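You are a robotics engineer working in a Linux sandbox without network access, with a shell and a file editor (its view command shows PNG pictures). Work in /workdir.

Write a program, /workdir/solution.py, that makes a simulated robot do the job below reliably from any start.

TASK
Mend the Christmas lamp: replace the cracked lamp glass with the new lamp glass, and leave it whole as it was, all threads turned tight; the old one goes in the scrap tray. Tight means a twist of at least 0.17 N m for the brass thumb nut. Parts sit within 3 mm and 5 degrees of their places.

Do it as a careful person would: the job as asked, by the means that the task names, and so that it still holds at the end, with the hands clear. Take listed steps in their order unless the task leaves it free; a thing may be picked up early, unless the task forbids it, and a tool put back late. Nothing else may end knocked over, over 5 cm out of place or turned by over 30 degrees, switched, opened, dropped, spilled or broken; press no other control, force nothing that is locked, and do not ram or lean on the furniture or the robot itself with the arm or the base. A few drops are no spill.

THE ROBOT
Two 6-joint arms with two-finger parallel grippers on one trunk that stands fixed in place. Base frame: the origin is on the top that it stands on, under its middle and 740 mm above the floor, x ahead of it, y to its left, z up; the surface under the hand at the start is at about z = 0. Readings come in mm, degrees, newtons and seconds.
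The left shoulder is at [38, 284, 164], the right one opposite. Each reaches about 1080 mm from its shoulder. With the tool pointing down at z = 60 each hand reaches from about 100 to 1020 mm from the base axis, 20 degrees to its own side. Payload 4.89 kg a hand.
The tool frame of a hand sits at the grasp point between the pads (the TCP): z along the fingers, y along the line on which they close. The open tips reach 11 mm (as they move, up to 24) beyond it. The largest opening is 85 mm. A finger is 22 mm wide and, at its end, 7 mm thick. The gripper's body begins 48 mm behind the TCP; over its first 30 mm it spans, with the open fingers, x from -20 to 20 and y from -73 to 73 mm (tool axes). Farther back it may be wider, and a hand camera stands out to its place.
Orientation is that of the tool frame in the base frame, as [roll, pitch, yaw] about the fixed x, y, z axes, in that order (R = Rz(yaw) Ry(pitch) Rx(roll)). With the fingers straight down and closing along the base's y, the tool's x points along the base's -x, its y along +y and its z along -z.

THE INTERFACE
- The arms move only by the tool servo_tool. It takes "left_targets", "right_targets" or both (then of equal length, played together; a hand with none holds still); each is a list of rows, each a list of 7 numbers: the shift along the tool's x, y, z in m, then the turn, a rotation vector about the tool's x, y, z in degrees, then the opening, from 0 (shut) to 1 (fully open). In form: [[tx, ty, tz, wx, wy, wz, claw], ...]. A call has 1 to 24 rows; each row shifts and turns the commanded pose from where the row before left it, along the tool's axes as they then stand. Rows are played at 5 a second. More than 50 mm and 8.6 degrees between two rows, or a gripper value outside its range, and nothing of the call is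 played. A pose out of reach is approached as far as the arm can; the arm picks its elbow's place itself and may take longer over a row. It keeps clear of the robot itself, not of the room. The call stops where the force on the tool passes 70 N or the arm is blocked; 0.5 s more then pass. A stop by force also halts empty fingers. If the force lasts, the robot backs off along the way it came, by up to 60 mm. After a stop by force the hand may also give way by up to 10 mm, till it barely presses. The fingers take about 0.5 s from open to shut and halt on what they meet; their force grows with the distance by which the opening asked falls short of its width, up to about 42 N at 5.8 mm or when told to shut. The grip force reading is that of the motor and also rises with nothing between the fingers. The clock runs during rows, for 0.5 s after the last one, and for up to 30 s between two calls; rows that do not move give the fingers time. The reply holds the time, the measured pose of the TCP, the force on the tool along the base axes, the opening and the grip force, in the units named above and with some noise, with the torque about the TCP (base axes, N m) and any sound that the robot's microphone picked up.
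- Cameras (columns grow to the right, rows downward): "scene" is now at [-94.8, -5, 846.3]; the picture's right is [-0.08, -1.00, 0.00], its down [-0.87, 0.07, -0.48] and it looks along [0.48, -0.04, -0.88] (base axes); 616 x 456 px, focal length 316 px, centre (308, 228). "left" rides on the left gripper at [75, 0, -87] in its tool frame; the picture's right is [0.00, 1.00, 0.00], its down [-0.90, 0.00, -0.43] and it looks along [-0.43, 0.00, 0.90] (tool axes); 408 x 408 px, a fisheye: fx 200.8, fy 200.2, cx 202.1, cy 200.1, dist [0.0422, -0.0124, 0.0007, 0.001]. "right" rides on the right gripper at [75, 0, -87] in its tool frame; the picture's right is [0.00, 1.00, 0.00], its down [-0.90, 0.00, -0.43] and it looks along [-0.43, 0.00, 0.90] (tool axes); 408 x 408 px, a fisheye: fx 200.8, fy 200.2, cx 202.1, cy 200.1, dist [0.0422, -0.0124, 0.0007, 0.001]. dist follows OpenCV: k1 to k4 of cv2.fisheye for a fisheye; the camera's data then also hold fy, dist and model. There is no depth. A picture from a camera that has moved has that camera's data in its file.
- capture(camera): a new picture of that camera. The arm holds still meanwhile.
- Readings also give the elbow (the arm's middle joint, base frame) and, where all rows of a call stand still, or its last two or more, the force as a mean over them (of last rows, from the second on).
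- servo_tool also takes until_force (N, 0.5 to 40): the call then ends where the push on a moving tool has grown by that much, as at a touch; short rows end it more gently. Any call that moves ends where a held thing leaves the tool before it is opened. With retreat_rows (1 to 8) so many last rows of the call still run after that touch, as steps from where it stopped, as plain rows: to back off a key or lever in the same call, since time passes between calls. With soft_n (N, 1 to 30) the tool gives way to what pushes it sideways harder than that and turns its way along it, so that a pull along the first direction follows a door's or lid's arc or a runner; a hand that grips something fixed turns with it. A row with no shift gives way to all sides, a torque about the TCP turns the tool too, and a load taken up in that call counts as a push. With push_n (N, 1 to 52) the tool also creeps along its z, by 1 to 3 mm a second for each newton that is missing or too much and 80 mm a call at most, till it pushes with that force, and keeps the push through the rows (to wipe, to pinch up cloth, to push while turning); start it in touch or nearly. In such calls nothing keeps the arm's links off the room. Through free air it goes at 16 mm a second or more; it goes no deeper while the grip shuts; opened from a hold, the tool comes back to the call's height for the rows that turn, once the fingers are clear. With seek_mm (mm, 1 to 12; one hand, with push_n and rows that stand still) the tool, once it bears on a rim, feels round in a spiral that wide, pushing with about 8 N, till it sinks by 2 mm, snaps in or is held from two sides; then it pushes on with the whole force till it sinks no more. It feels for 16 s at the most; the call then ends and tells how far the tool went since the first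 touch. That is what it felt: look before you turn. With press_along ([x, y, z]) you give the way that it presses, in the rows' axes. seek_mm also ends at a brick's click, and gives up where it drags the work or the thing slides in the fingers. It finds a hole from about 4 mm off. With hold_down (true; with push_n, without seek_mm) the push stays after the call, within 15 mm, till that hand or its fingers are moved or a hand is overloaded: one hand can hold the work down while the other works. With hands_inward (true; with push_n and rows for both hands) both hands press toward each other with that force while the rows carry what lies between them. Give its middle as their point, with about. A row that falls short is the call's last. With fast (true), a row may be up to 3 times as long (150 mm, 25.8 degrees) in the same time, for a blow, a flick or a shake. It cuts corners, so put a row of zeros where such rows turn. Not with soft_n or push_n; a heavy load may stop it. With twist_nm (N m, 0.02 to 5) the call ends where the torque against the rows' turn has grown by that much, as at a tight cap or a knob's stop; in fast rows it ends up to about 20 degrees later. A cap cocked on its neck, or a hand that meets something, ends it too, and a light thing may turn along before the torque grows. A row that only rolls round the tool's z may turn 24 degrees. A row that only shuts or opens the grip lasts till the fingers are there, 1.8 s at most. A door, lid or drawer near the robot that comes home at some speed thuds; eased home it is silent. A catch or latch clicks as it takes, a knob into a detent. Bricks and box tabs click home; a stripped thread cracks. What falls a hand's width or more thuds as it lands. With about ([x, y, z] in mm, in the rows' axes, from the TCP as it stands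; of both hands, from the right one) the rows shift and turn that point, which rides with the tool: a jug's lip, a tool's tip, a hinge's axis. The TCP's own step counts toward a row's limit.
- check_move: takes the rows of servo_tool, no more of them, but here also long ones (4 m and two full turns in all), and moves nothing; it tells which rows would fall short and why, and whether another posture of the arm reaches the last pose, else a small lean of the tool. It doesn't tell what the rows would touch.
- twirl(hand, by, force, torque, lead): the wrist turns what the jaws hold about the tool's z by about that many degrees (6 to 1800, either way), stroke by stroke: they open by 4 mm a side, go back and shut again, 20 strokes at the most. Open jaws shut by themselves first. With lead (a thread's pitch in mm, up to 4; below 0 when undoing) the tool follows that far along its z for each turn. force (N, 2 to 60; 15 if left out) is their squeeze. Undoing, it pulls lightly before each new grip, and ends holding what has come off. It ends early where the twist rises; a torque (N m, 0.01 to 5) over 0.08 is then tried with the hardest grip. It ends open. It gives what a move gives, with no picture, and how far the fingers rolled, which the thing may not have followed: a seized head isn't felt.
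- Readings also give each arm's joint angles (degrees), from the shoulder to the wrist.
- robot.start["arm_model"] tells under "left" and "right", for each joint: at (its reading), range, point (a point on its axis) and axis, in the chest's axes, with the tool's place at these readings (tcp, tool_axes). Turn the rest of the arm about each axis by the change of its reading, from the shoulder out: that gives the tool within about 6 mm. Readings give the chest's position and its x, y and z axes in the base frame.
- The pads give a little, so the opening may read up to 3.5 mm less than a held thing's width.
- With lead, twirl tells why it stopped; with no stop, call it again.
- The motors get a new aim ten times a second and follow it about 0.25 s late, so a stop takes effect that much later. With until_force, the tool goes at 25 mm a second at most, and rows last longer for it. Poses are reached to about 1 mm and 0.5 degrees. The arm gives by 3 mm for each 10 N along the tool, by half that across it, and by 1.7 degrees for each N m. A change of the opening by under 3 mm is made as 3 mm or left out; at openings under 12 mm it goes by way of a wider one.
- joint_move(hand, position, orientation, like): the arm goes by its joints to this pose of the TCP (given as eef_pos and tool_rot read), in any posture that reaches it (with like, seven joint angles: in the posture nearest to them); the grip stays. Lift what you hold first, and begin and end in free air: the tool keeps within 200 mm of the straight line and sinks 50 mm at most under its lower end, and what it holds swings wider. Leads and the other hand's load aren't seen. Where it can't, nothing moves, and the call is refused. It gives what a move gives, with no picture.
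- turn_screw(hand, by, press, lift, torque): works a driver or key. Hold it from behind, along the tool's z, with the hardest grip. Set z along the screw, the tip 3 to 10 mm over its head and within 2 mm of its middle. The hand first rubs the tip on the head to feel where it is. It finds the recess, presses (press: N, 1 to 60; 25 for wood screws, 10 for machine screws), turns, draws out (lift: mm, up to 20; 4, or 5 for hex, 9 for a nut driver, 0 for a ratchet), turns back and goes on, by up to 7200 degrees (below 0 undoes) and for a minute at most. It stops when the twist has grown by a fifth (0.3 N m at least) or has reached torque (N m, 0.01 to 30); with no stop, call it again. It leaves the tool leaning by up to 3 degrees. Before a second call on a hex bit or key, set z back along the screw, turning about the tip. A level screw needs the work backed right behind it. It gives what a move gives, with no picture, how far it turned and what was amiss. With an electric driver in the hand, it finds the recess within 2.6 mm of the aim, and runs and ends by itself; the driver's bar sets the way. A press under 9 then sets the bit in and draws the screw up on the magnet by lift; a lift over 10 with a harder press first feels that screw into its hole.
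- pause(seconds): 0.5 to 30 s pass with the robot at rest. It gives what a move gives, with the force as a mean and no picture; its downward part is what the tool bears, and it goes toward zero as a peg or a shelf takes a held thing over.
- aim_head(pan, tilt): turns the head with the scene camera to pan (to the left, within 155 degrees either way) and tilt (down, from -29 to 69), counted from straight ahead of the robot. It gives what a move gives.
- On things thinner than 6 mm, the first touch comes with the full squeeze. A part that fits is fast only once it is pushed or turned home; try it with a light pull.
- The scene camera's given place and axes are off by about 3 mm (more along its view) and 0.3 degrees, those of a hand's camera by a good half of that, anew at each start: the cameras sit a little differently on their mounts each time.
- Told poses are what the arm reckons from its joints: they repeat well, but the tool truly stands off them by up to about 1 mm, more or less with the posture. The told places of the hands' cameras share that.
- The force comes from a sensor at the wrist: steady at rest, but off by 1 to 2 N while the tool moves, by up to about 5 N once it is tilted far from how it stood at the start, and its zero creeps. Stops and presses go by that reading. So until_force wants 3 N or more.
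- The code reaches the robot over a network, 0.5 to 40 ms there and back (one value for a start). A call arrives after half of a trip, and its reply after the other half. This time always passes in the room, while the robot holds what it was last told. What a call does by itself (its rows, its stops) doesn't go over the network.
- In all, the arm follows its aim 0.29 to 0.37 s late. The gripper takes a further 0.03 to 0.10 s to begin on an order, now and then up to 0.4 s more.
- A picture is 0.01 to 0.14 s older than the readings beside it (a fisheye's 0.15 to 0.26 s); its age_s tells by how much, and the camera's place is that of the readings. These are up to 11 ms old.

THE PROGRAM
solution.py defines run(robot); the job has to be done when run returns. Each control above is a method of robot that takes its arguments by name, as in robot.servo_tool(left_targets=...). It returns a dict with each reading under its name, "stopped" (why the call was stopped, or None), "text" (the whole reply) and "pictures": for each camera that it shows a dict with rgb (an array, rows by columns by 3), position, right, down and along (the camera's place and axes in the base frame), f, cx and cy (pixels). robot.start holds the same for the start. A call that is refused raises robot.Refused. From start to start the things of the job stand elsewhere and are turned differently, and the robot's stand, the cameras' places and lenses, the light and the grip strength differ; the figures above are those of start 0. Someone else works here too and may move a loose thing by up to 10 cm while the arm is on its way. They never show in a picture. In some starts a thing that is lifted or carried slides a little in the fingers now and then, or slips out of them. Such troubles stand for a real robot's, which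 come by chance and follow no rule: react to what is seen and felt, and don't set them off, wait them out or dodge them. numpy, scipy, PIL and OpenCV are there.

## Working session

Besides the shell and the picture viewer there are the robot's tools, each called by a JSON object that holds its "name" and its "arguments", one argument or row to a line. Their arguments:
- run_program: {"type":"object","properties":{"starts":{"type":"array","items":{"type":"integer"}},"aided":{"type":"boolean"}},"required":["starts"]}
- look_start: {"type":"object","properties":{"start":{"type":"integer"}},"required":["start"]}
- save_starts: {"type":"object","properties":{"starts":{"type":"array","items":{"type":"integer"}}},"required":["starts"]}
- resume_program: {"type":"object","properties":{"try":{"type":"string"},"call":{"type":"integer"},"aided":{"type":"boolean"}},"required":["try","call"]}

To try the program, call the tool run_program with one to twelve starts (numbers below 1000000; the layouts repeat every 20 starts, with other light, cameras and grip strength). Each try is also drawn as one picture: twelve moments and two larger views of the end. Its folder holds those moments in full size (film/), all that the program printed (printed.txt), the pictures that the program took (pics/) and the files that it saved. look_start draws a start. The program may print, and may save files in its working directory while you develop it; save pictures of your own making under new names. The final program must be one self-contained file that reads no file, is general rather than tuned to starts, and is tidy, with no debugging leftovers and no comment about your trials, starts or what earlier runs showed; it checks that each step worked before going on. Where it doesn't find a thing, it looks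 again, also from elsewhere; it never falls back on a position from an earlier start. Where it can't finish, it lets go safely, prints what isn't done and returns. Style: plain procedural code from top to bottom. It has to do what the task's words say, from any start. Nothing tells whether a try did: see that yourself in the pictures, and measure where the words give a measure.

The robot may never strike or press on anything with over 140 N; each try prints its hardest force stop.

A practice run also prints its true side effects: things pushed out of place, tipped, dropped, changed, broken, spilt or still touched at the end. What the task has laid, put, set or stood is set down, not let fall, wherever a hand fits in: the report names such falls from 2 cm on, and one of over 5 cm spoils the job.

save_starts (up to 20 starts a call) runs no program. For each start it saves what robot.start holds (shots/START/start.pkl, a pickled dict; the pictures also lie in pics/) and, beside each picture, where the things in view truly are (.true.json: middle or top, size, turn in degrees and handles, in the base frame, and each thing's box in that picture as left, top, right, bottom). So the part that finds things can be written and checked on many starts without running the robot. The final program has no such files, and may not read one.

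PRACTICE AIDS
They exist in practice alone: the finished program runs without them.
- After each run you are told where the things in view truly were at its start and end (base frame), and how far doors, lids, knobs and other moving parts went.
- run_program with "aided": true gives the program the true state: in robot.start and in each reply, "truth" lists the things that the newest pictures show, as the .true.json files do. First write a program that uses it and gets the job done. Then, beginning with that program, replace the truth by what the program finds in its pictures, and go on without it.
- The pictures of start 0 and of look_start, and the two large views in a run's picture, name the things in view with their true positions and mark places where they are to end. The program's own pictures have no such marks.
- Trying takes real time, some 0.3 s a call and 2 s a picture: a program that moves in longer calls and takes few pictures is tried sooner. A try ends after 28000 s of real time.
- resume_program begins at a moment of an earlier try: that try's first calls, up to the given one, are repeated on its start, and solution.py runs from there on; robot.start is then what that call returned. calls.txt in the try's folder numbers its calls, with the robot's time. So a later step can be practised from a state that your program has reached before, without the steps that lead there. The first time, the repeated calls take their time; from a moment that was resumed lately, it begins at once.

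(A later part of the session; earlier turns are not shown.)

```bash
cd /workdir && for s in 2 4 7; do echo "== $s"; awk '/INJECT/{n++} n' runs/016_start$s/log.txt | grep -v -E "pic [0-9]|spot (tray|new glass|first|second).* True.*ttilt 0|wind_back" | cut -c1-230 | head -38; done
```

```text
== 2
  218    INJECT second nut [ 17.1  56.2 193.9]
  222    > take right second nut
  226      spot second nut True [357.  168.1   9. ] yaw -6.0 tilt 0.0 q(98) err [-0.   1.1 -0.5] yaw 0.0 ttilt 180
  230      spot second nut True [357.3 168.2   9. ] yaw -6.0 tilt 0.0 q[1.0] err [ 0.3  1.2 -0.5] yaw 0.0 ttilt 180
  230      spot tray False [ 325.4 -189.2    9. ] yaw 0.1 tilt 0.0 q[0.0] 
  230      grasp_pose [357.3 168.2  37. ] yaw 144 lean 0 [ 0.  0. -1.] room 20
  237      identify second nut [357.1 168.5  24. ] moved [-0.2  0.3 15. ] tilt 180.0 q 0.79 n79 err [ 0.1  1.5 -0.5] yaw 0.0 ttilt 180
  241      spot second nut True [357.5 168.6  24. ] yaw 174.0 tilt 180.0 q[0.82, 0.82, 0.82] err [ 0.5  1.6 -0.5] yaw 0.0 ttilt 180
  241      spot tray False [ 325.4 -189.2    9. ] yaw 0.1 tilt 0.0 q[0.0] err [0.4 0.8 0. ] yaw 0.1 ttilt 0
  241      grasp_pose [364.  163.9  36.5] yaw 144 lean 20 [-0.3  0.  -0.9] room 27
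  248      identify second nut [357.2 168.2  24. ] moved [-0.3 -0.4  0. ] tilt 180.0 q 0.84 n79 err [ 0.2  1.2 -0.5] yaw 0.0 ttilt 180
  253      lower over 0.6 off [ 0.1 -0.3] at [363.8 163.2  37.1] F [0.3, 0.2, 1.0] T [-0.06, -0.03, 0.03]
  254    > put_aside right
  254      aside_pose [381.3 218.   34.1] yaw 90 lean 60 arm 53 hand 38
  261      spot tray False [ 325.4 -189.2    9. ] yaw 0.1 tilt 0.0 q[0.0] 
  261      aside_pose [381.3 218.   34.1] yaw 90 lean 60 arm 53 hand 39
  265      lower over 172.3 off [0.1 0.2] at [381.4 218.2 206.4] F [0.4, 1.0, -0.3] T [-0.15, 0.09, 0.02]
  265    > put_aside right
  265      aside_pose [381.3 218.   34.1] yaw 90 lean 60 arm 53 hand 39
  268      spot tray False [ 325.4 -189.2    9. ] yaw 0.1 tilt 0.0 q[0.0] 
  268      aside_pose [381.3 218.   34.1] yaw 90 lean 60 arm 53 hand 39
  272      lower over 171.8 off [ 0.1 -0.2] at [381.4 217.8 205.9] F [0.7, 1.0, -0.3] T [-0.18, 0.12, -0.01]
  272    > put_aside right
  272      aside_pose [381.3 218.   34.1] yaw 90 lean 60 arm 53 hand 39
  276      spot tray False [ 325.4 -189.2    9. ] yaw 0.1 tilt 0.0 q[0.0] 
  276      aside_pose [381.3 218.   34.1] yaw 90 lean 60 arm 53 hand 39
  280      lower over 172.3 off [0.8 0.3] at [382.1 218.3 206.4] F [0.0, 1.2, -0.1] T [-0.13, 0.01, 0.03]
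  280    > put_aside right
  280      aside_pose [381.3 218.   34.1] yaw 90 lean 60 arm 53 hand 39
  284      spot tray False [ 325.4 -189.2    9. ] yaw 0.1 tilt 0.0 q[0.0] 
  284      aside_pose [381.3 218.   34.1] yaw 90 lean 60 arm 53 hand 39
  288      lower over 172.8 off [1.  0.6] at [382.3 218.6 206.9] F [0.2, 1.1, -0.4] T [-0.19, 0.04, 0.03]
  288    > put_aside right
  288      aside_pose [381.3 218.   34.1] yaw 90 lean 60 arm 53 hand 39
  292      spot tray False [ 325.4 -189.2    9. ] yaw 0.1 tilt 0.0 q[0.0] 
  292      aside_pose [381.3 218.   34.1] yaw 90 lean 60 arm 53 hand 39
  296      lower over 172.7 off [-0.4  0.1] at [380.9 218.1 206.8] F [0.6, 0.3, 0.0] T [-0.04, 0.11, -0.01]
  296    > put_aside right
== 4
  287    INJECT cracked glass [ 19.8 -28.3 222.7]
  291    > take right cracked glass
  293      spot cracked glass True [365.5  11.5  36.8] yaw 84.7 tilt 84.2 q[0.12, 0.15, 0.15, 0.33, 0.95, 0.86, 0.59] err [1.5 1.1 4.1] yaw 0.0 ttilt 90
  298      spot cracked glass True [363.6   6.9  36.9] yaw 152.4 tilt 89.8 q[0.66, 0.93, 0.86] err [ 0.5 -0.1  0.1] yaw 0.0 ttilt 90
  298      spot tray False [ 325.4 -290.     9. ] yaw -0.3 tilt 0.0 q[0.0] err [ 0.4 -0.  -0. ] yaw -0.3 ttilt 0
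  298      spot roof True [ 381.  -134.7    9. ] yaw -120.3 tilt 0.0 q[0.98] err [-0.   0.3 -0.5] yaw -0.3 ttilt 0
  298      grasp_pose [405.4  -0.3  50.7] yaw 170 lean 1 [ 0. -0. -1.] room 14
  306      identify cracked glass [363.4   7.2  36.9] moved [-0.2  0.3  0. ] tilt 89.8 q 0.82 n51 err [ 0.2 -0.2  0.1] yaw 0.0 ttilt 90
  314      lower over -0.8 off [0.4 0.5] at [405.5   0.2  49.9] F [-0.3, -0.1, 0.0] T [0.04, -0.04, 0.01]
  316    > put_aside right
  316      aside_pose [315.6  93.7  66.3] yaw 120 lean 60 arm 49 hand 37
  321      spot tray False [ 325.4 -290.     9. ] yaw -0.3 tilt 0.0 q[0.0] 
  321      spot second nut False [404.  -39.8   9. ] yaw 90.1 tilt 0.0 q[0.0, 0.0, 0.0, 0.42, 0.38, 0.38] err [ 0.   0.2 -0.5] yaw 0.0 ttilt 0
  321      spot roof False [ 381.  -134.7    9. ] yaw -120.3 tilt 0.0 q[0.0, 0.0, 0.0] err [-0.   0.3 -0.5] yaw -0.3 ttilt 0
  321      aside_pose [315.6  93.7  66.3] yaw 120 lean 60 arm 50 hand 37
  338      lower over 93.3 off [-0.4  0.4] at [315.2  94.1 159.6] F [1.4, 0.6, -3.7] T [-0.33, -0.05, -0.18]
  338    > put_aside right
  338      aside_pose [315.6  93.7  66.3] yaw 120 lean 60 arm 50 hand 37
  343      spot tray False [ 325.4 -290.     9. ] yaw -0.3 tilt 0.0 q[0.0] 
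  343      spot second nut False [404.  -39.8   9. ] yaw 90.1 tilt 0.0 q[0.0, 0.0, 0.0, 0.4, 0.34, 0.36] err [ 0.   0.2 -0.5] yaw 0.0 ttilt 0
  343      spot roof False [ 381.  -134.7    9. ] yaw -120.3 tilt 0.0 q[0.0, 0.0, 0.0] err [-0.   0.3 -0.5] yaw -0.3 ttilt 0
  343      aside_pose [315.6  93.7  66.3] yaw 120 lean 60 arm 50 hand 37
  360      lower over 92.6 off [-0.1  0.2] at [315.5  93.9 158.9] F [1.6, 0.6, -3.5] T [-0.32, -0.03, -0.2]
  360    > put_aside right
  360      aside_pose [315.6  93.7  66.3] yaw 120 lean 60 arm 50 hand 37
  366      spot tray False [ 325.4 -290.     9. ] yaw -0.3 tilt 0.0 q[0.0] 
  366      spot second nut False [404.  -39.8   9. ] yaw 90.1 tilt 0.0 q(12) err [ 0.   0.2 -0.5] yaw 0.0 ttilt 0
  366      spot roof False [ 381.  -134.7    9. ] yaw -120.3 tilt 0.0 q[0.0, 0.0, 0.0] err [-0.   0.3 -0.5] yaw -0.3 ttilt 0
  366      aside_pose [315.6  93.7  66.3] yaw 120 lean 60 arm 50 hand 37
  382      lower over 92.1 off [-0.4 -0.5] at [315.2  93.2 158.4] F [1.4, 0.6, -3.5] T [-0.31, -0.05, -0.17]
  382    > put_aside right
  382      aside_pose [315.6  93.7  66.3] yaw 120 lean 60 arm 50 hand 37
  388      spot tray False [ 325.4 -290.     9. ] yaw -0.3 tilt 0.0 q[0.0] 
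  388      spot second nut False [404.  -39.8   9. ] yaw 90.1 tilt 0.0 q(9) err [ 0.   0.2 -0.5] yaw 0.0 ttilt 0
  388      spot roof False [ 381.  -134.7    9. ] yaw -120.3 tilt 0.0 q[0.0, 0.0, 0.0] err [-0.   0.3 -0.5] yaw -0.3 ttilt 0
  388      aside_pose [315.6  93.7  66.3] yaw 120 lean 60 arm 50 hand 37
  405      lower over 92.1 off [-0.8 -0.1] at [314.8  93.6 158.4] F [0.7, 0.5, -3.4] T [-0.28, -0.08, -0.09]
  405    > put_aside right
== 7
  120    INJECT first nut [ 10.3 -17.6 193.9]
  120    TEXT ['heard: thud'] [359.2, 460.4, 350.1] [345.6, 78.9, 202.6]
  124    > take right first nut
  129      grasp_pose [325.9  85.5 152.4] yaw 25 lean 34 [ 0.6 -0.  -0.8] room 5
  139      identify first nut [315.1  80.2 125.1] moved [  3.7   1.5 -17.8] tilt 0.0 q 0.94 n76 err [0.1 0.2 4.6] yaw 0.0 ttilt 0
  145      spot tray False [ 374.9 -194.6    9. ] yaw -2.5 tilt 0.0 q[0.0] err [-0.1 -0.6 -0. ] yaw -0.5 ttilt 0
  145      grasp_pose [319.8  82.  153.7] yaw -173 lean 17 [-0.3  0.1 -1. ] room 2
  155      identify first nut [315.8  79.7 121.7] moved [  5.9  -0.1 -21.3] tilt 2.9 q 0.82 n79 err [ 0.4 -0.2  1.2] yaw 0.0 ttilt 0
  161      spot tray False [ 374.9 -194.6    9. ] yaw -2.5 tilt 0.0 q[0.0] err [-0.1 -0.6 -0. ] yaw -0.5 ttilt 0
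  161      grasp_pose [309.1  82.6 152.4] yaw -17 lean 20 [-0.3 -0.1 -0.9] room 3
  171      identify first nut [314.3  79.5 120.8] moved [ -5.6   0.9 -21.2] tilt 1.7 q 0.85 n79 err [-0.5 -0.3  0.3] yaw 0.0 ttilt 0
  178      spot new glass False [372.9 250.7   9. ] yaw -3.9 tilt 0.0 q[0.96] err [-0.1  0.7 -0.5] yaw 0.0 ttilt 0
  178      grasp_pose [315.3  85.  152.2] yaw -96 lean 16 [-0.3 -0.  -1. ] room 6
  185      identify first nut [314.6  77.8 121.2] moved [  0.3   2.5 -21.7] tilt 12.3 q 0.83 n79 err [-0.3 -0.6  0.6] yaw 0.0 ttilt 0
  190      spot new glass False [372.9 250.7   9. ] yaw -3.9 tilt 0.0 q[0.96] err [-0.1  0.7 -0.5] yaw 0.0 ttilt 0
  190      grasp_pose [312.9  84.4 153.3] yaw -81 lean 16 [-0.3  0.1 -1. ] room 6
  197      identify first nut [314.9  77.8 120.3] moved [ -0.1   2.9 -22.9] tilt 10.2 q 0.79 n79 err [-0.2 -0.9 -0.3] yaw 0.0 ttilt 0
  202      grasp_pose [313.7  75.1 152.3] yaw 68 lean 16 [-0.3  0.1 -1. ] room 5
  212      identify first nut [314.3  78.  121.4] moved [ -2.6  -6.4 -20.8] tilt 7.6 q 0.74 n79 err [-0.6 -1.   0.8] yaw 0.0 ttilt 0
  217      spot tray False [ 371.4 -194.4    9. ] yaw -1.5 tilt 0.0 q[0.0] err [-3.6 -0.4 -0. ] yaw 0.5 ttilt 0
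  217      grasp_pose [313.7  84.6 153.4] yaw -99 lean 16 [-0.3  0.1 -1. ] room 6
  228      identify first nut [314.8  77.4 120.2] moved [  1.7   2.7 -22.6] tilt 10.5 q 0.81 n79 err [-0.3 -1.2 -0.4] yaw 0.0 ttilt 0
  233      grasp_pose [314.4  84.9 153.7] yaw -99 lean 16 [-0.3  0.1 -1. ] room 6
  240      identify first nut [314.6  78.  120.6] moved [  0.9   2.9 -22.7] tilt 9.7 q 0.89 n79 err [-0.3 -0.8 -0. ] yaw 0.0 ttilt 0
  240      ! take Unfinished('the first nut cannot be gripped')
  240    ! transfer Unfinished('the first nut cannot be gripped')
  249  END cpu 21
```

```bash
cd /workdir; wc -l dev/core.py; sed -n 1,420p dev/core.py
```

```text
1081 dev/core.py
"""Mends the Christmas lamp: nuts and roof off, cracked glass into the tray, new glass in, roof and nuts back on.

Lengths are in mm and angles in degrees. A frame is a pair (origin, axes) in the robot's base frame;
a thing's origin is the middle of its underside, and the lamp's x axis runs through its two posts.
"""
import cv2
import numpy as np
from scipy.ndimage import map_coordinates
from scipy.spatial.transform import Rotation


# ---------------------------------------------------------------- geometry

UP = np.array([0.0, 0.0, 1.0])
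FINGERS_DOWN = np.diag([-1.0, 1.0, -1.0])
RAYS = np.array([(np.cos(a), np.sin(a)) for a in np.radians(np.arange(0, 360, 7.5))])
FACES = np.vstack([np.c_[RAYS, np.zeros(len(RAYS))], UP, -UP])


def rotation(x=0.0, y=0.0, z=0.0):
    return Rotation.from_rotvec([x, y, z], degrees=True).as_matrix()


def yaw_of(axes):
    return np.degrees(np.arctan2(-axes[0, 1], axes[1, 1]))


def tilt_of(axes):
    return np.degrees(np.arccos(np.clip(axes[2, 2], -1, 1)))


def angle_between(axes, other):
    return np.degrees(Rotation.from_matrix(axes.T @ other).magnitude())


def wrapped(angle, period=360):
    return (angle + period / 2) % period - period / 2


def placed(frame, points):
    return frame[0] + np.asarray(points, float) @ frame[1].T


def joined(frame, inner):
    return placed(frame, inner[0]), frame[1] @ inner[1]


def inverse(frame):
    return -frame[0] @ frame[1], frame[1].T


def nudged(frame, change):
    return joined(frame, (change[:3], rotation(*change[3:6])))


def moved(frame, change):
    return frame[0] + change[:3], rotation(*change[3:6]) @ frame[1]


def raised(frame, height, up=UP):
    return frame[0] + height * up, frame[1]


def apart(a, b):
    return np.linalg.norm((a[0] - b[0])[:2])


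def square(reach, step):
    ticks = np.arange(-(reach // step), reach // step + 1) * step
    return np.array([(x, y, 0) for x in ticks for y in ticks], float)


def solid(discs, low, high, edges=''):
    """An upright prism over the hull of some discs (x, y, radius); edges names those that show well in pictures."""
    discs = np.array(discs, float)
    reach = discs[:, :2] @ RAYS.T + discs[:, 2:]
    outer = discs[reach.argmax(0)]
    corners = (outer[:, :2] + outer[:, 2:] * RAYS)[[*range(len(RAYS)), 0]]
    along = np.r_[0, np.cumsum(np.linalg.norm(np.diff(corners, axis=0), axis=1))]
    steps = np.linspace(0, along[-1], int(np.clip(along[-1] / 2.5, 16, 90)), endpoint=False)
    rim = np.c_[np.interp(steps, along, corners[:, 0]), np.interp(steps, along, corners[:, 1])]
    outward = (np.roll(rim, -1, 0) - np.roll(rim, 1, 0))[:, ::-1] * [1, -1]
    outward /= np.linalg.norm(outward, axis=1, keepdims=True)
    return dict(reach=reach.max(0), rim=rim, outward=outward, low=low, high=high, edges=edges)


def rod(x, radius, low, high, edges=''):
    return solid([(x, 0, radius)], low, high, edges)


def slab(length, width, corner, low, high, edges=''):
    discs = [(i * (length / 2 - corner), j * (width / 2 - corner), corner) for i in (-1, 1) for j in (-1, 1)]
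    return solid(discs, low, high, edges)


def shifted(shape, x, z):
    return [dict(s, reach=s['reach'] + x * RAYS[:, 0], rim=s['rim'] + [x, 0], low=s['low'] + z, high=s['high'] + z)
            for s in shape]


def band(s, offset, heights, count):
    """Points round a solid, so far outside its rim."""
    pick = np.linspace(0, len(s['rim']), count, endpoint=False).astype(int)
    return np.vstack([np.c_[s['rim'][pick] + offset * s['outward'][pick], np.full(count, z)] for z in heights])


def hull_of(shape):
    return np.vstack([band(s, 0, [s['low'], s['high']], 16) for s in shape])


def foot_of(points):
    """The place on which a body, given by points, rests: under its middle, at the height of its lowest point."""
    return np.array([*(points.min(0) + points.max(0))[:2] / 2, points[:, 2].min()])


def lying(shape, tip):
    """The frame of a shape that rests on the origin, tipped about its x axis."""
    return -foot_of(hull_of(shape) @ rotation(x=tip).T), rotation(x=tip)


def outside(s, points):
    """How far points lie outside a solid, seen from above."""
    return (points[..., :2] @ RAYS.T - s['reach']).max(-1)


# ---------------------------------------------------------------- the things and their measures

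BOARD_TOP = 9.0
POSTS = (-50, 50)
TIGHT = 0.26          # N m; well over the 0.17 asked, for the wrist's reading is noisy

NUT = [rod(0, 12.4, 5.8, 14.3, 'top side foot'), rod(0, 8.7, 0, 5.8, 'foot'), rod(0, 2.75, 0, 15, 'ring')]
ROOF = [solid([(-49.4, 0, 16), (0, 0, 32.7), (49.4, 0, 16)], 2, 4.8, 'top foot'), rod(0, 22, 0, 15),
        rod(0, 10.5, 24, 37.4, 'top')]
GLASS = [rod(0, 28, 0, 85, 'ring top side foot'), rod(0, 24.5, 0, 85, 'ring')]
FOOT = [slab(146.4, 97.2, 20, 2, 10.5, 'top foot'), slab(134, 84, 12, 10, 22),
        rod(0, 23.5, 22, 27, 'top foot'), rod(0, 14, 27, 69)]
FOOT += [s for x in POSTS for s in (rod(x, 3, 22, 104), rod(x, 7.5, 104, 107, 'ring'), rod(x, 3, 107, 122, 'top'))]
TRAY = [slab(130, 130, 10, 0, 20, 'ring')]
BOARD = [slab(660, 320, 2, -9, 0, 'ring')]

# tint, on, off: the colour that marks a kind of thing, and points that should and should not show it.
# step, period: the spacing of the places where it is looked for; the turn after which it looks the same (0: round).
# tips: the angles about its x axis at which it can rest.
KINDS = {
    'nut': dict(shape=NUT, tint='brass', on=band(NUT[0], -4, [13], 12), off=band(NUT[0], 9, [9], 12),
                step=4, period=0, tips=(0, 180, 90, -90)),
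    'roof': dict(shape=ROOF, tint='green', on=band(ROOF[0], -6, [5], 24), off=band(ROOF[0], 8, [3], 24),
                 step=7, period=180, tips=(0, 126, -126)),
    'glass': dict(shape=GLASS, tint='red', on=band(GLASS[0], -2, [10, 45, 85], 10), off=band(GLASS[0], 12, [-15, 100], 10),
                  step=7, period=0, tips=(0, 90)),
    'lamp': dict(shape=FOOT, tint='green', on=band(FOOT[0], -10, [15], 24), off=band(FOOT[0], 11, [8], 24),
                 step=9, period=180, tips=(0,)),
    'tray': dict(shape=TRAY, tint='edge', on=band(TRAY[0], -3, [18], 32), off=band(TRAY[0], 16, [10], 32),
                 step=6, period=90, tips=(0,)),
    'board': dict(shape=BOARD, tint='grey', on=band(BOARD[0], -22, [0], 30), off=band(BOARD[0], 14, [0], 30),
                  step=14, period=180, tips=(0,)),
}
# grasp, core: the height over a part's underside of the TCP, and of the point that is pinched when it is taken aslant.
# width, wide, tight: the opening on it, round it, and asked to hold it.
# aside: where, from the lamp, it is best laid aside.
# gap: how far over its seat it is lined up; slide: how far it may slide in the fingers; thread: its turns, of 1 mm.
KINDS['nut'].update(grasp=28, core=9.5, width=24.5, wide=38, tight=17, aside=(130, 90), gap=8, slide=1, thread=6)
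KINDS['roof'].update(grasp=46, core=31, width=22, wide=42, tight=14, aside=(130, -45), gap=19, slide=8, thread=0)
KINDS['glass'].update(grasp=81, core=42.5, width=56, wide=85, tight=51, aside=(60, 220), gap=12, slide=8, thread=0)
# The parts' places on the lamp: along its x, and over its underside.
SEATS = {'first nut': (POSTS[0], 112), 'second nut': (POSTS[1], 112), 'roof': (0, 107),
         'cracked glass': (0, 22), 'new glass': (0, 22)}
# Shifts and turns, from its seat, with which a part is offered to it.
TRIES = [(0, 0, 0)] + [(*(radius * RAYS[k]), turn * (-1) ** n) for radius, turn, step in ((0.8, 0.3, 8), (1.5, 0.4, 6), (2.3, 0.5, 6))
                       for n, k in enumerate(range(0, 48, step))]
LEANS = (-20, 60)     # how far a hand near the board can lean: with its camera down, and up
SIDE = {'right': 1, 'left': -1}

robot = None
now = {}          # the latest readings
claw = {}         # hand: the opening asked of it
mount = {}        # hand: its camera's frame in the tool's
where = {}        # thing: its frame when last seen or set down
fitted = set()    # the parts that are on the lamp
held = {}         # hand: (part, the part's frame in the tool's)


class Unfinished(Exception):
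    """A step cannot be done."""


class Dropped(Exception):
    """The part has left the fingers."""


def kind_of(name):
    return KINDS[name.split()[-1]]


def seat_of(name):
    x, z = SEATS[name]
    return joined(where['lamp'], (np.array([x, 0.0, z]), np.eye(3)))


def shape_of(name, edged=()):
    """A thing's solids. The lamp's take in the parts on it, which have some play and so give no edges unless named."""
    shape = list(kind_of(name)['shape'])
    for part in sorted(fitted) if name == 'lamp' else ():
        solids = shifted(kind_of(part)['shape'], *SEATS[part])
        shape += solids if part in edged else [dict(s, edges='') for s in solids]
    return shape


def body_of(name, frame):
    return placed(frame, hull_of(shape_of(name)))


def behind(points):
    """How far points lie behind the board's far edge, where the leaflet stands, leaning back."""
    return placed(inverse(where['board']), points)[..., 1] * np.sign(where['board'][1][0, 1]) - 160


def off_board(points):
    return outside(BOARD[0], placed(inverse(where['board']), points))


def above_ground(name, frame):
    """A thing's frame, raised if it would reach into the board or the table."""
    body = body_of(name, frame)
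    return raised(frame, max((BOARD_TOP * (off_board(body) < -4) - body[:, 2]).max(), 0))


def standing(but=()):
    """The things that stand about by themselves."""
    in_hand = [name for name, _ in held.values()]
    return [name for name in where if name not in ('board', *fitted, *in_hand, *but)]


# ---------------------------------------------------------------- pictures

def project(view, points, shift=np.zeros(6)):
    eye, axes = nudged(view['frame'], shift)
    x, y, z = np.moveaxis((points - eye) @ axes, -1, 0)
    if view.get('model') == 'fisheye':
        off = np.maximum(np.hypot(x, y), 1e-9)
        angle = np.arctan2(off, z)
        scale = angle * np.polyval([*view['dist'][::-1], 1], angle ** 2) / off
    else:
        scale = 1 / np.maximum(z, 1)
    return np.stack([view['cx'] + view['f'] * scale * x, view['cy'] + view.get('fy', view['f']) * scale * y], -1) - 0.5


def sample(image, pixels):
    return map_coordinates(image, pixels.reshape(-1, 2).T[::-1], order=1).reshape(pixels.shape[:-1])


def masked(view, bodies):
    """The view without what some convex bodies, each given by points, cover."""
    clear = view['clear'].copy()
    for points in bodies:
        cv2.fillConvexPoly(clear, cv2.convexHull(np.round(project(view, points)).astype(np.int32)), 0)
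    return dict(view, clear=clear)


def bodies_of(shape, frame):
    return [placed(frame, band(s, 1.5, [s['low'], s['high']], 16)) for s in shape]


def tip_length(opening):
    return np.interp(opening, [0, 40, 60, 85], [25, 23, 20, 12])


def gripper_boxes(opening):
    """The corners of the fingers, their links and the palm, in the tool's frame."""
    half, tip = opening / 2, tip_length(opening)
    boxes = ((12, half, half + 9, -15, tip), (10, half + 5, half + 18, -20, tip - 12),
             (15, half + 2, half + 35, -50, -22), (22, 0, 45, -80, -48))
    return np.array([[(i * x, side * y, z) for i in (-1, 1) for y in (inner, outer) for z in (back, front)]
                     for x, inner, outer, back, front in boxes for side in (-1, 1)])


def camera_of(picture):
    axes = np.array([picture['right'], picture['down'], picture['along']]).T
    return np.array(picture['position'], float), Rotation.from_matrix(axes).as_matrix()


def prepare(picture, hand=None):
    """A view: a picture with its camera's frame, its usable pixels and its colours, balanced on the board's grey."""
    rgb = cv2.GaussianBlur(picture['rgb'].astype(np.float32), (0, 0), 0.6)
    view = dict(picture, frame=camera_of(picture), clear=np.ones(rgb.shape[:2], np.float32))
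    if hand:
        rows, columns = np.indices(rgb.shape[:2])
        view['clear'][np.hypot(columns - view['cx'], rows - view['cy']) > 212] = 0
        view['frame'] = joined(tool_of(hand), mount[hand])
        view = masked(view, placed(tool_of(hand), gripper_boxes(now[hand + '_opening'])))
    board = where.get('board', (np.array([330, 0, BOARD_TOP]), rotation(z=90)))
    ground = project(view, placed(board, square(300, 15) * [1, 0.45, 0]))
    colours = np.stack([sample(rgb[..., k], ground) for k in range(3)], 1)[sample(view['clear'], ground) > 0.9]
    greys = colours[np.ptp(colours, axis=1) < 0.3 * colours.max(1)]
    r, g, b = np.moveaxis(rgb / (np.median(greys, axis=0) if len(greys) > 20 else rgb.mean()), -1, 0)
    light, warm, yellow = (r + g + b) / 3, (r - g) / (r + g + 0.15), (g - b) / (g + b + 0.15)
    coloured = 12 * np.hypot(warm, yellow)
    gleam = (cv2.morphologyEx(light, cv2.MORPH_TOPHAT, np.ones((25, 25))) - 0.4) / 0.2
    tints = dict(green=(-warm - 0.03) / 0.08, red=(warm - 0.1 - 0.5 * np.maximum(yellow, 0)) / 0.1,
                 brass=np.maximum(np.minimum(yellow - 0.17, warm + 0.03) / 0.12, gleam), grey=(1.4 - light) / 0.2 - coloured,
                 edge=cv2.morphologyEx(light, cv2.MORPH_GRADIENT, np.ones((3, 3))) / 0.25 - 0.2 - coloured)
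    view.update({name: np.clip(tint, 0, 1) for name, tint in tints.items()})
    view['layers'] = 0.7 * light, 1.2 * (r - g), 1.2 * (g - b)
    return view


def share(view, tint, points):
    """How much of a tint each set of points shows; hidden points count against it once they are many."""
    pixels = project(view, points)
    clear = sample(view['clear'], pixels)
    return (sample(view[tint], pixels) * clear).sum(-1) / np.maximum(clear.sum(-1), 0.6 * clear.shape[-1])


def match(view, kind, points, yaws):
    """For each yaw and point, how well the colours fit a thing of that kind standing there."""
    return np.array([share(view, kind['tint'], points[:, None] + kind['on'] @ rotation(z=yaw).T)
                     - share(view, kind['tint'], points[:, None] + kind['off'] @ rotation(z=yaw).T) for yaw in yaws])


def scan(view, kind, points, tip=0):
    """The frames, near some of the points, at which the colours fit a kind of thing so tipped; the best comes first."""
    rest = lying(kind['shape'], tip) if tip else (np.zeros(3), np.eye(3))
    kind = dict(kind, on=placed(rest, kind['on']), off=placed(rest, kind['off']), period=180 if tip % 180 else kind['period'])
    yaws = np.arange(0, kind['period'] or 1, 10)
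    scores = match(view, kind, points, yaws)
    best, found = scores.max(0), []
    while len(found) < 5 and best.max(initial=0) > 0.35:
        k = best.argmax()
        best[np.linalg.norm(points - points[k], axis=1) < 5 * kind['step']] = 0
        near = points[k] + square(kind['step'], kind['step'] / 4)
        turns = yaws[scores[:, k].argmax()] + np.arange(-6, 7, 2 if kind['period'] else 99)
        fine = match(view, kind, near, turns)
        weight = np.exp((fine - fine.max()) / 0.02)
        weight /= weight.sum()
        found.append((fine.max(), (weight.sum(0) @ near, rotation(z=weight.sum(1) @ turns))))
    return [joined(frame, rest) for score, frame in sorted(found, key=lambda f: -f[0]) if score > 0.55]


def hidden(s, points, eye):
    """Which points a solid hides from an eye."""
    way = (np.r_[s['reach'] - 0.4, s['high'], -s['low']] - points @ FACES.T) / ((eye - points) @ FACES.T + 1e-9)
    inward = (eye - points) @ FACES.T + 1e-9 < 0
    return np.where(inward, way, 0.002).max(1) < np.where(inward, 1, way).min(1)


def contour(shape, eye):
    """The points of a shape's edges that an eye sees, with their tangents."""
    points, tangents = [], []
    for s in shape:
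        rim, flat = s['rim'], np.zeros(len(s['rim']))
        facing = ((eye[:2] - rim) * s['outward']).sum(1)
        for edge, z, over in (('top', s['high'], eye[2] - s['high']), ('foot', s['low'], s['low'] - eye[2])):
            ring = 'ring' in s['edges'] and over > 0.3 * np.linalg.norm(eye)
            keep = ring | (edge in s['edges']) & ((facing > 0) != (over > 0))
            points.append(np.c_[rim, flat + z][keep])
            tangents.append(np.c_[-s['outward'][:, 1], s['outward'][:, 0], flat][keep])
        heights = np.arange(s['low'] + 1.5, s['high'] - 1, 2.5)
        for k in np.nonzero(facing * np.roll(facing, 1) < 0)[0] if 'side' in s['edges'] else ():
            graze = rim[k] + facing[k] / (facing[k] - facing[k - 1]) * (rim[k - 1] - rim[k])
            points.append(np.c_[np.tile(graze, (len(heights), 1)), heights])
            tangents.append(np.tile(np.sign(facing[k]) * UP, (len(heights), 1)))
    points, tangents = np.vstack(points), np.vstack(tangents)
    seen = ~np.any([hidden(s, points, eye) for s in shape], axis=0)
    return points[seen], tangents[seen]


def find_edges(view, shape, frame, shift, span):
    """Looks across a shape's edges, within span pixels: their points, normals, the pixels found and their weights."""
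    points, tangents = contour(shape, placed(inverse(frame), nudged(view['frame'], shift)[0]))
    pixels = project(view, placed(frame, points), shift)
    clear = sample(view['clear'], pixels) > 0.9
    points, tangents, pixels = points[clear], tangents[clear], pixels[clear]
    way = project(view, placed(frame, points + 0.1 * tangents), shift) - pixels
    normals = way[:, ::-1] * [-1, 1] / np.linalg.norm(way, axis=1, keepdims=True)
    steps = np.arange(-span - 1.25, span + 1.26, 0.25)
    profile = np.array([sample(layer, pixels[:, None] + steps[:, None] * normals[:, None]) for layer in view['layers']])
    slope = np.linalg.norm(profile[..., 8:] - profile[..., :-8], axis=0)
    steps, inner = steps[5:-5], slope[:, 1:-1]
    peaks = inner * (inner >= slope[:, :-2]) * (inner > slope[:, 2:])
    best = (peaks * np.exp(-0.5 * (steps / span) ** 2)).argmax(1)
    weights = np.clip((peaks[np.arange(len(points)), best] - 0.03) / 0.12, 0, 1)
    return points, normals, pixels + steps[best, None] * normals, weights


def edge_misses(views, found, frame, change):
    return np.concatenate([((project(view, placed(moved(frame, change), points), change[6:]) - pixels) * normals).sum(1)
                           for view, (points, normals, pixels, _) in zip(views, found)])


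def fit(views, shape, frame, spread, spans=(6, 4, 3, 2.5, 2, 2)):
    """Moves a shape onto the edges in some views.

    spread says how far it may well shift and turn along the base's axes and, after these six, the camera along its own.
    Returns the frame, the share of its edges found in the poorest view, and the camera's shift."""
    spread = np.r_[spread, np.zeros(12 - len(spread))]
    free, change = np.nonzero(spread)[0], np.zeros(12)
    for span in spans:
        found = [find_edges(view, shape, moved(frame, change), change[6:], span) for view in views]
        weights = np.concatenate([f[3] for f in found])
        if min(len(f[3]) for f in found) < 12:
            return frame, 0.0, change[6:]
        miss = edge_misses(views, found, frame, change)
        slopes = np.array([edge_misses(views, found, frame, change + 0.01 * np.eye(12)[k]) - miss for k in free]).T / 0.01
        step = np.zeros(len(free))
        for _ in range(6):
            trust = weights / (1 + ((miss + slopes @ step) / (0.25 * span)) ** 2)
            step = -np.linalg.solve(slopes.T @ (slopes * trust[:, None]) + np.diag(spread[free] ** -2.0),
                                    slopes.T @ (trust * miss) + change[free] / spread[free] ** 2)
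        change[free] += step
    met = np.split((abs(miss + slopes @ step) < 1) & (weights > 0.2), np.cumsum([len(f[3]) for f in found])[:-1])
    return moved(frame, change), min(part.mean() for part in met), change[6:]


def locate(views, name, frame, rough=False):
    """Fits a thing at the height and lean that it had, unless another clearly fits better; returns frame and quality."""
    shape, level = shape_of(name), [5, 5, 0, 0, 0, 5]
    found, quality, _ = fit(views, shape, frame, level)
    if name in SEATS and quality < 0.9:
        if rough:
```

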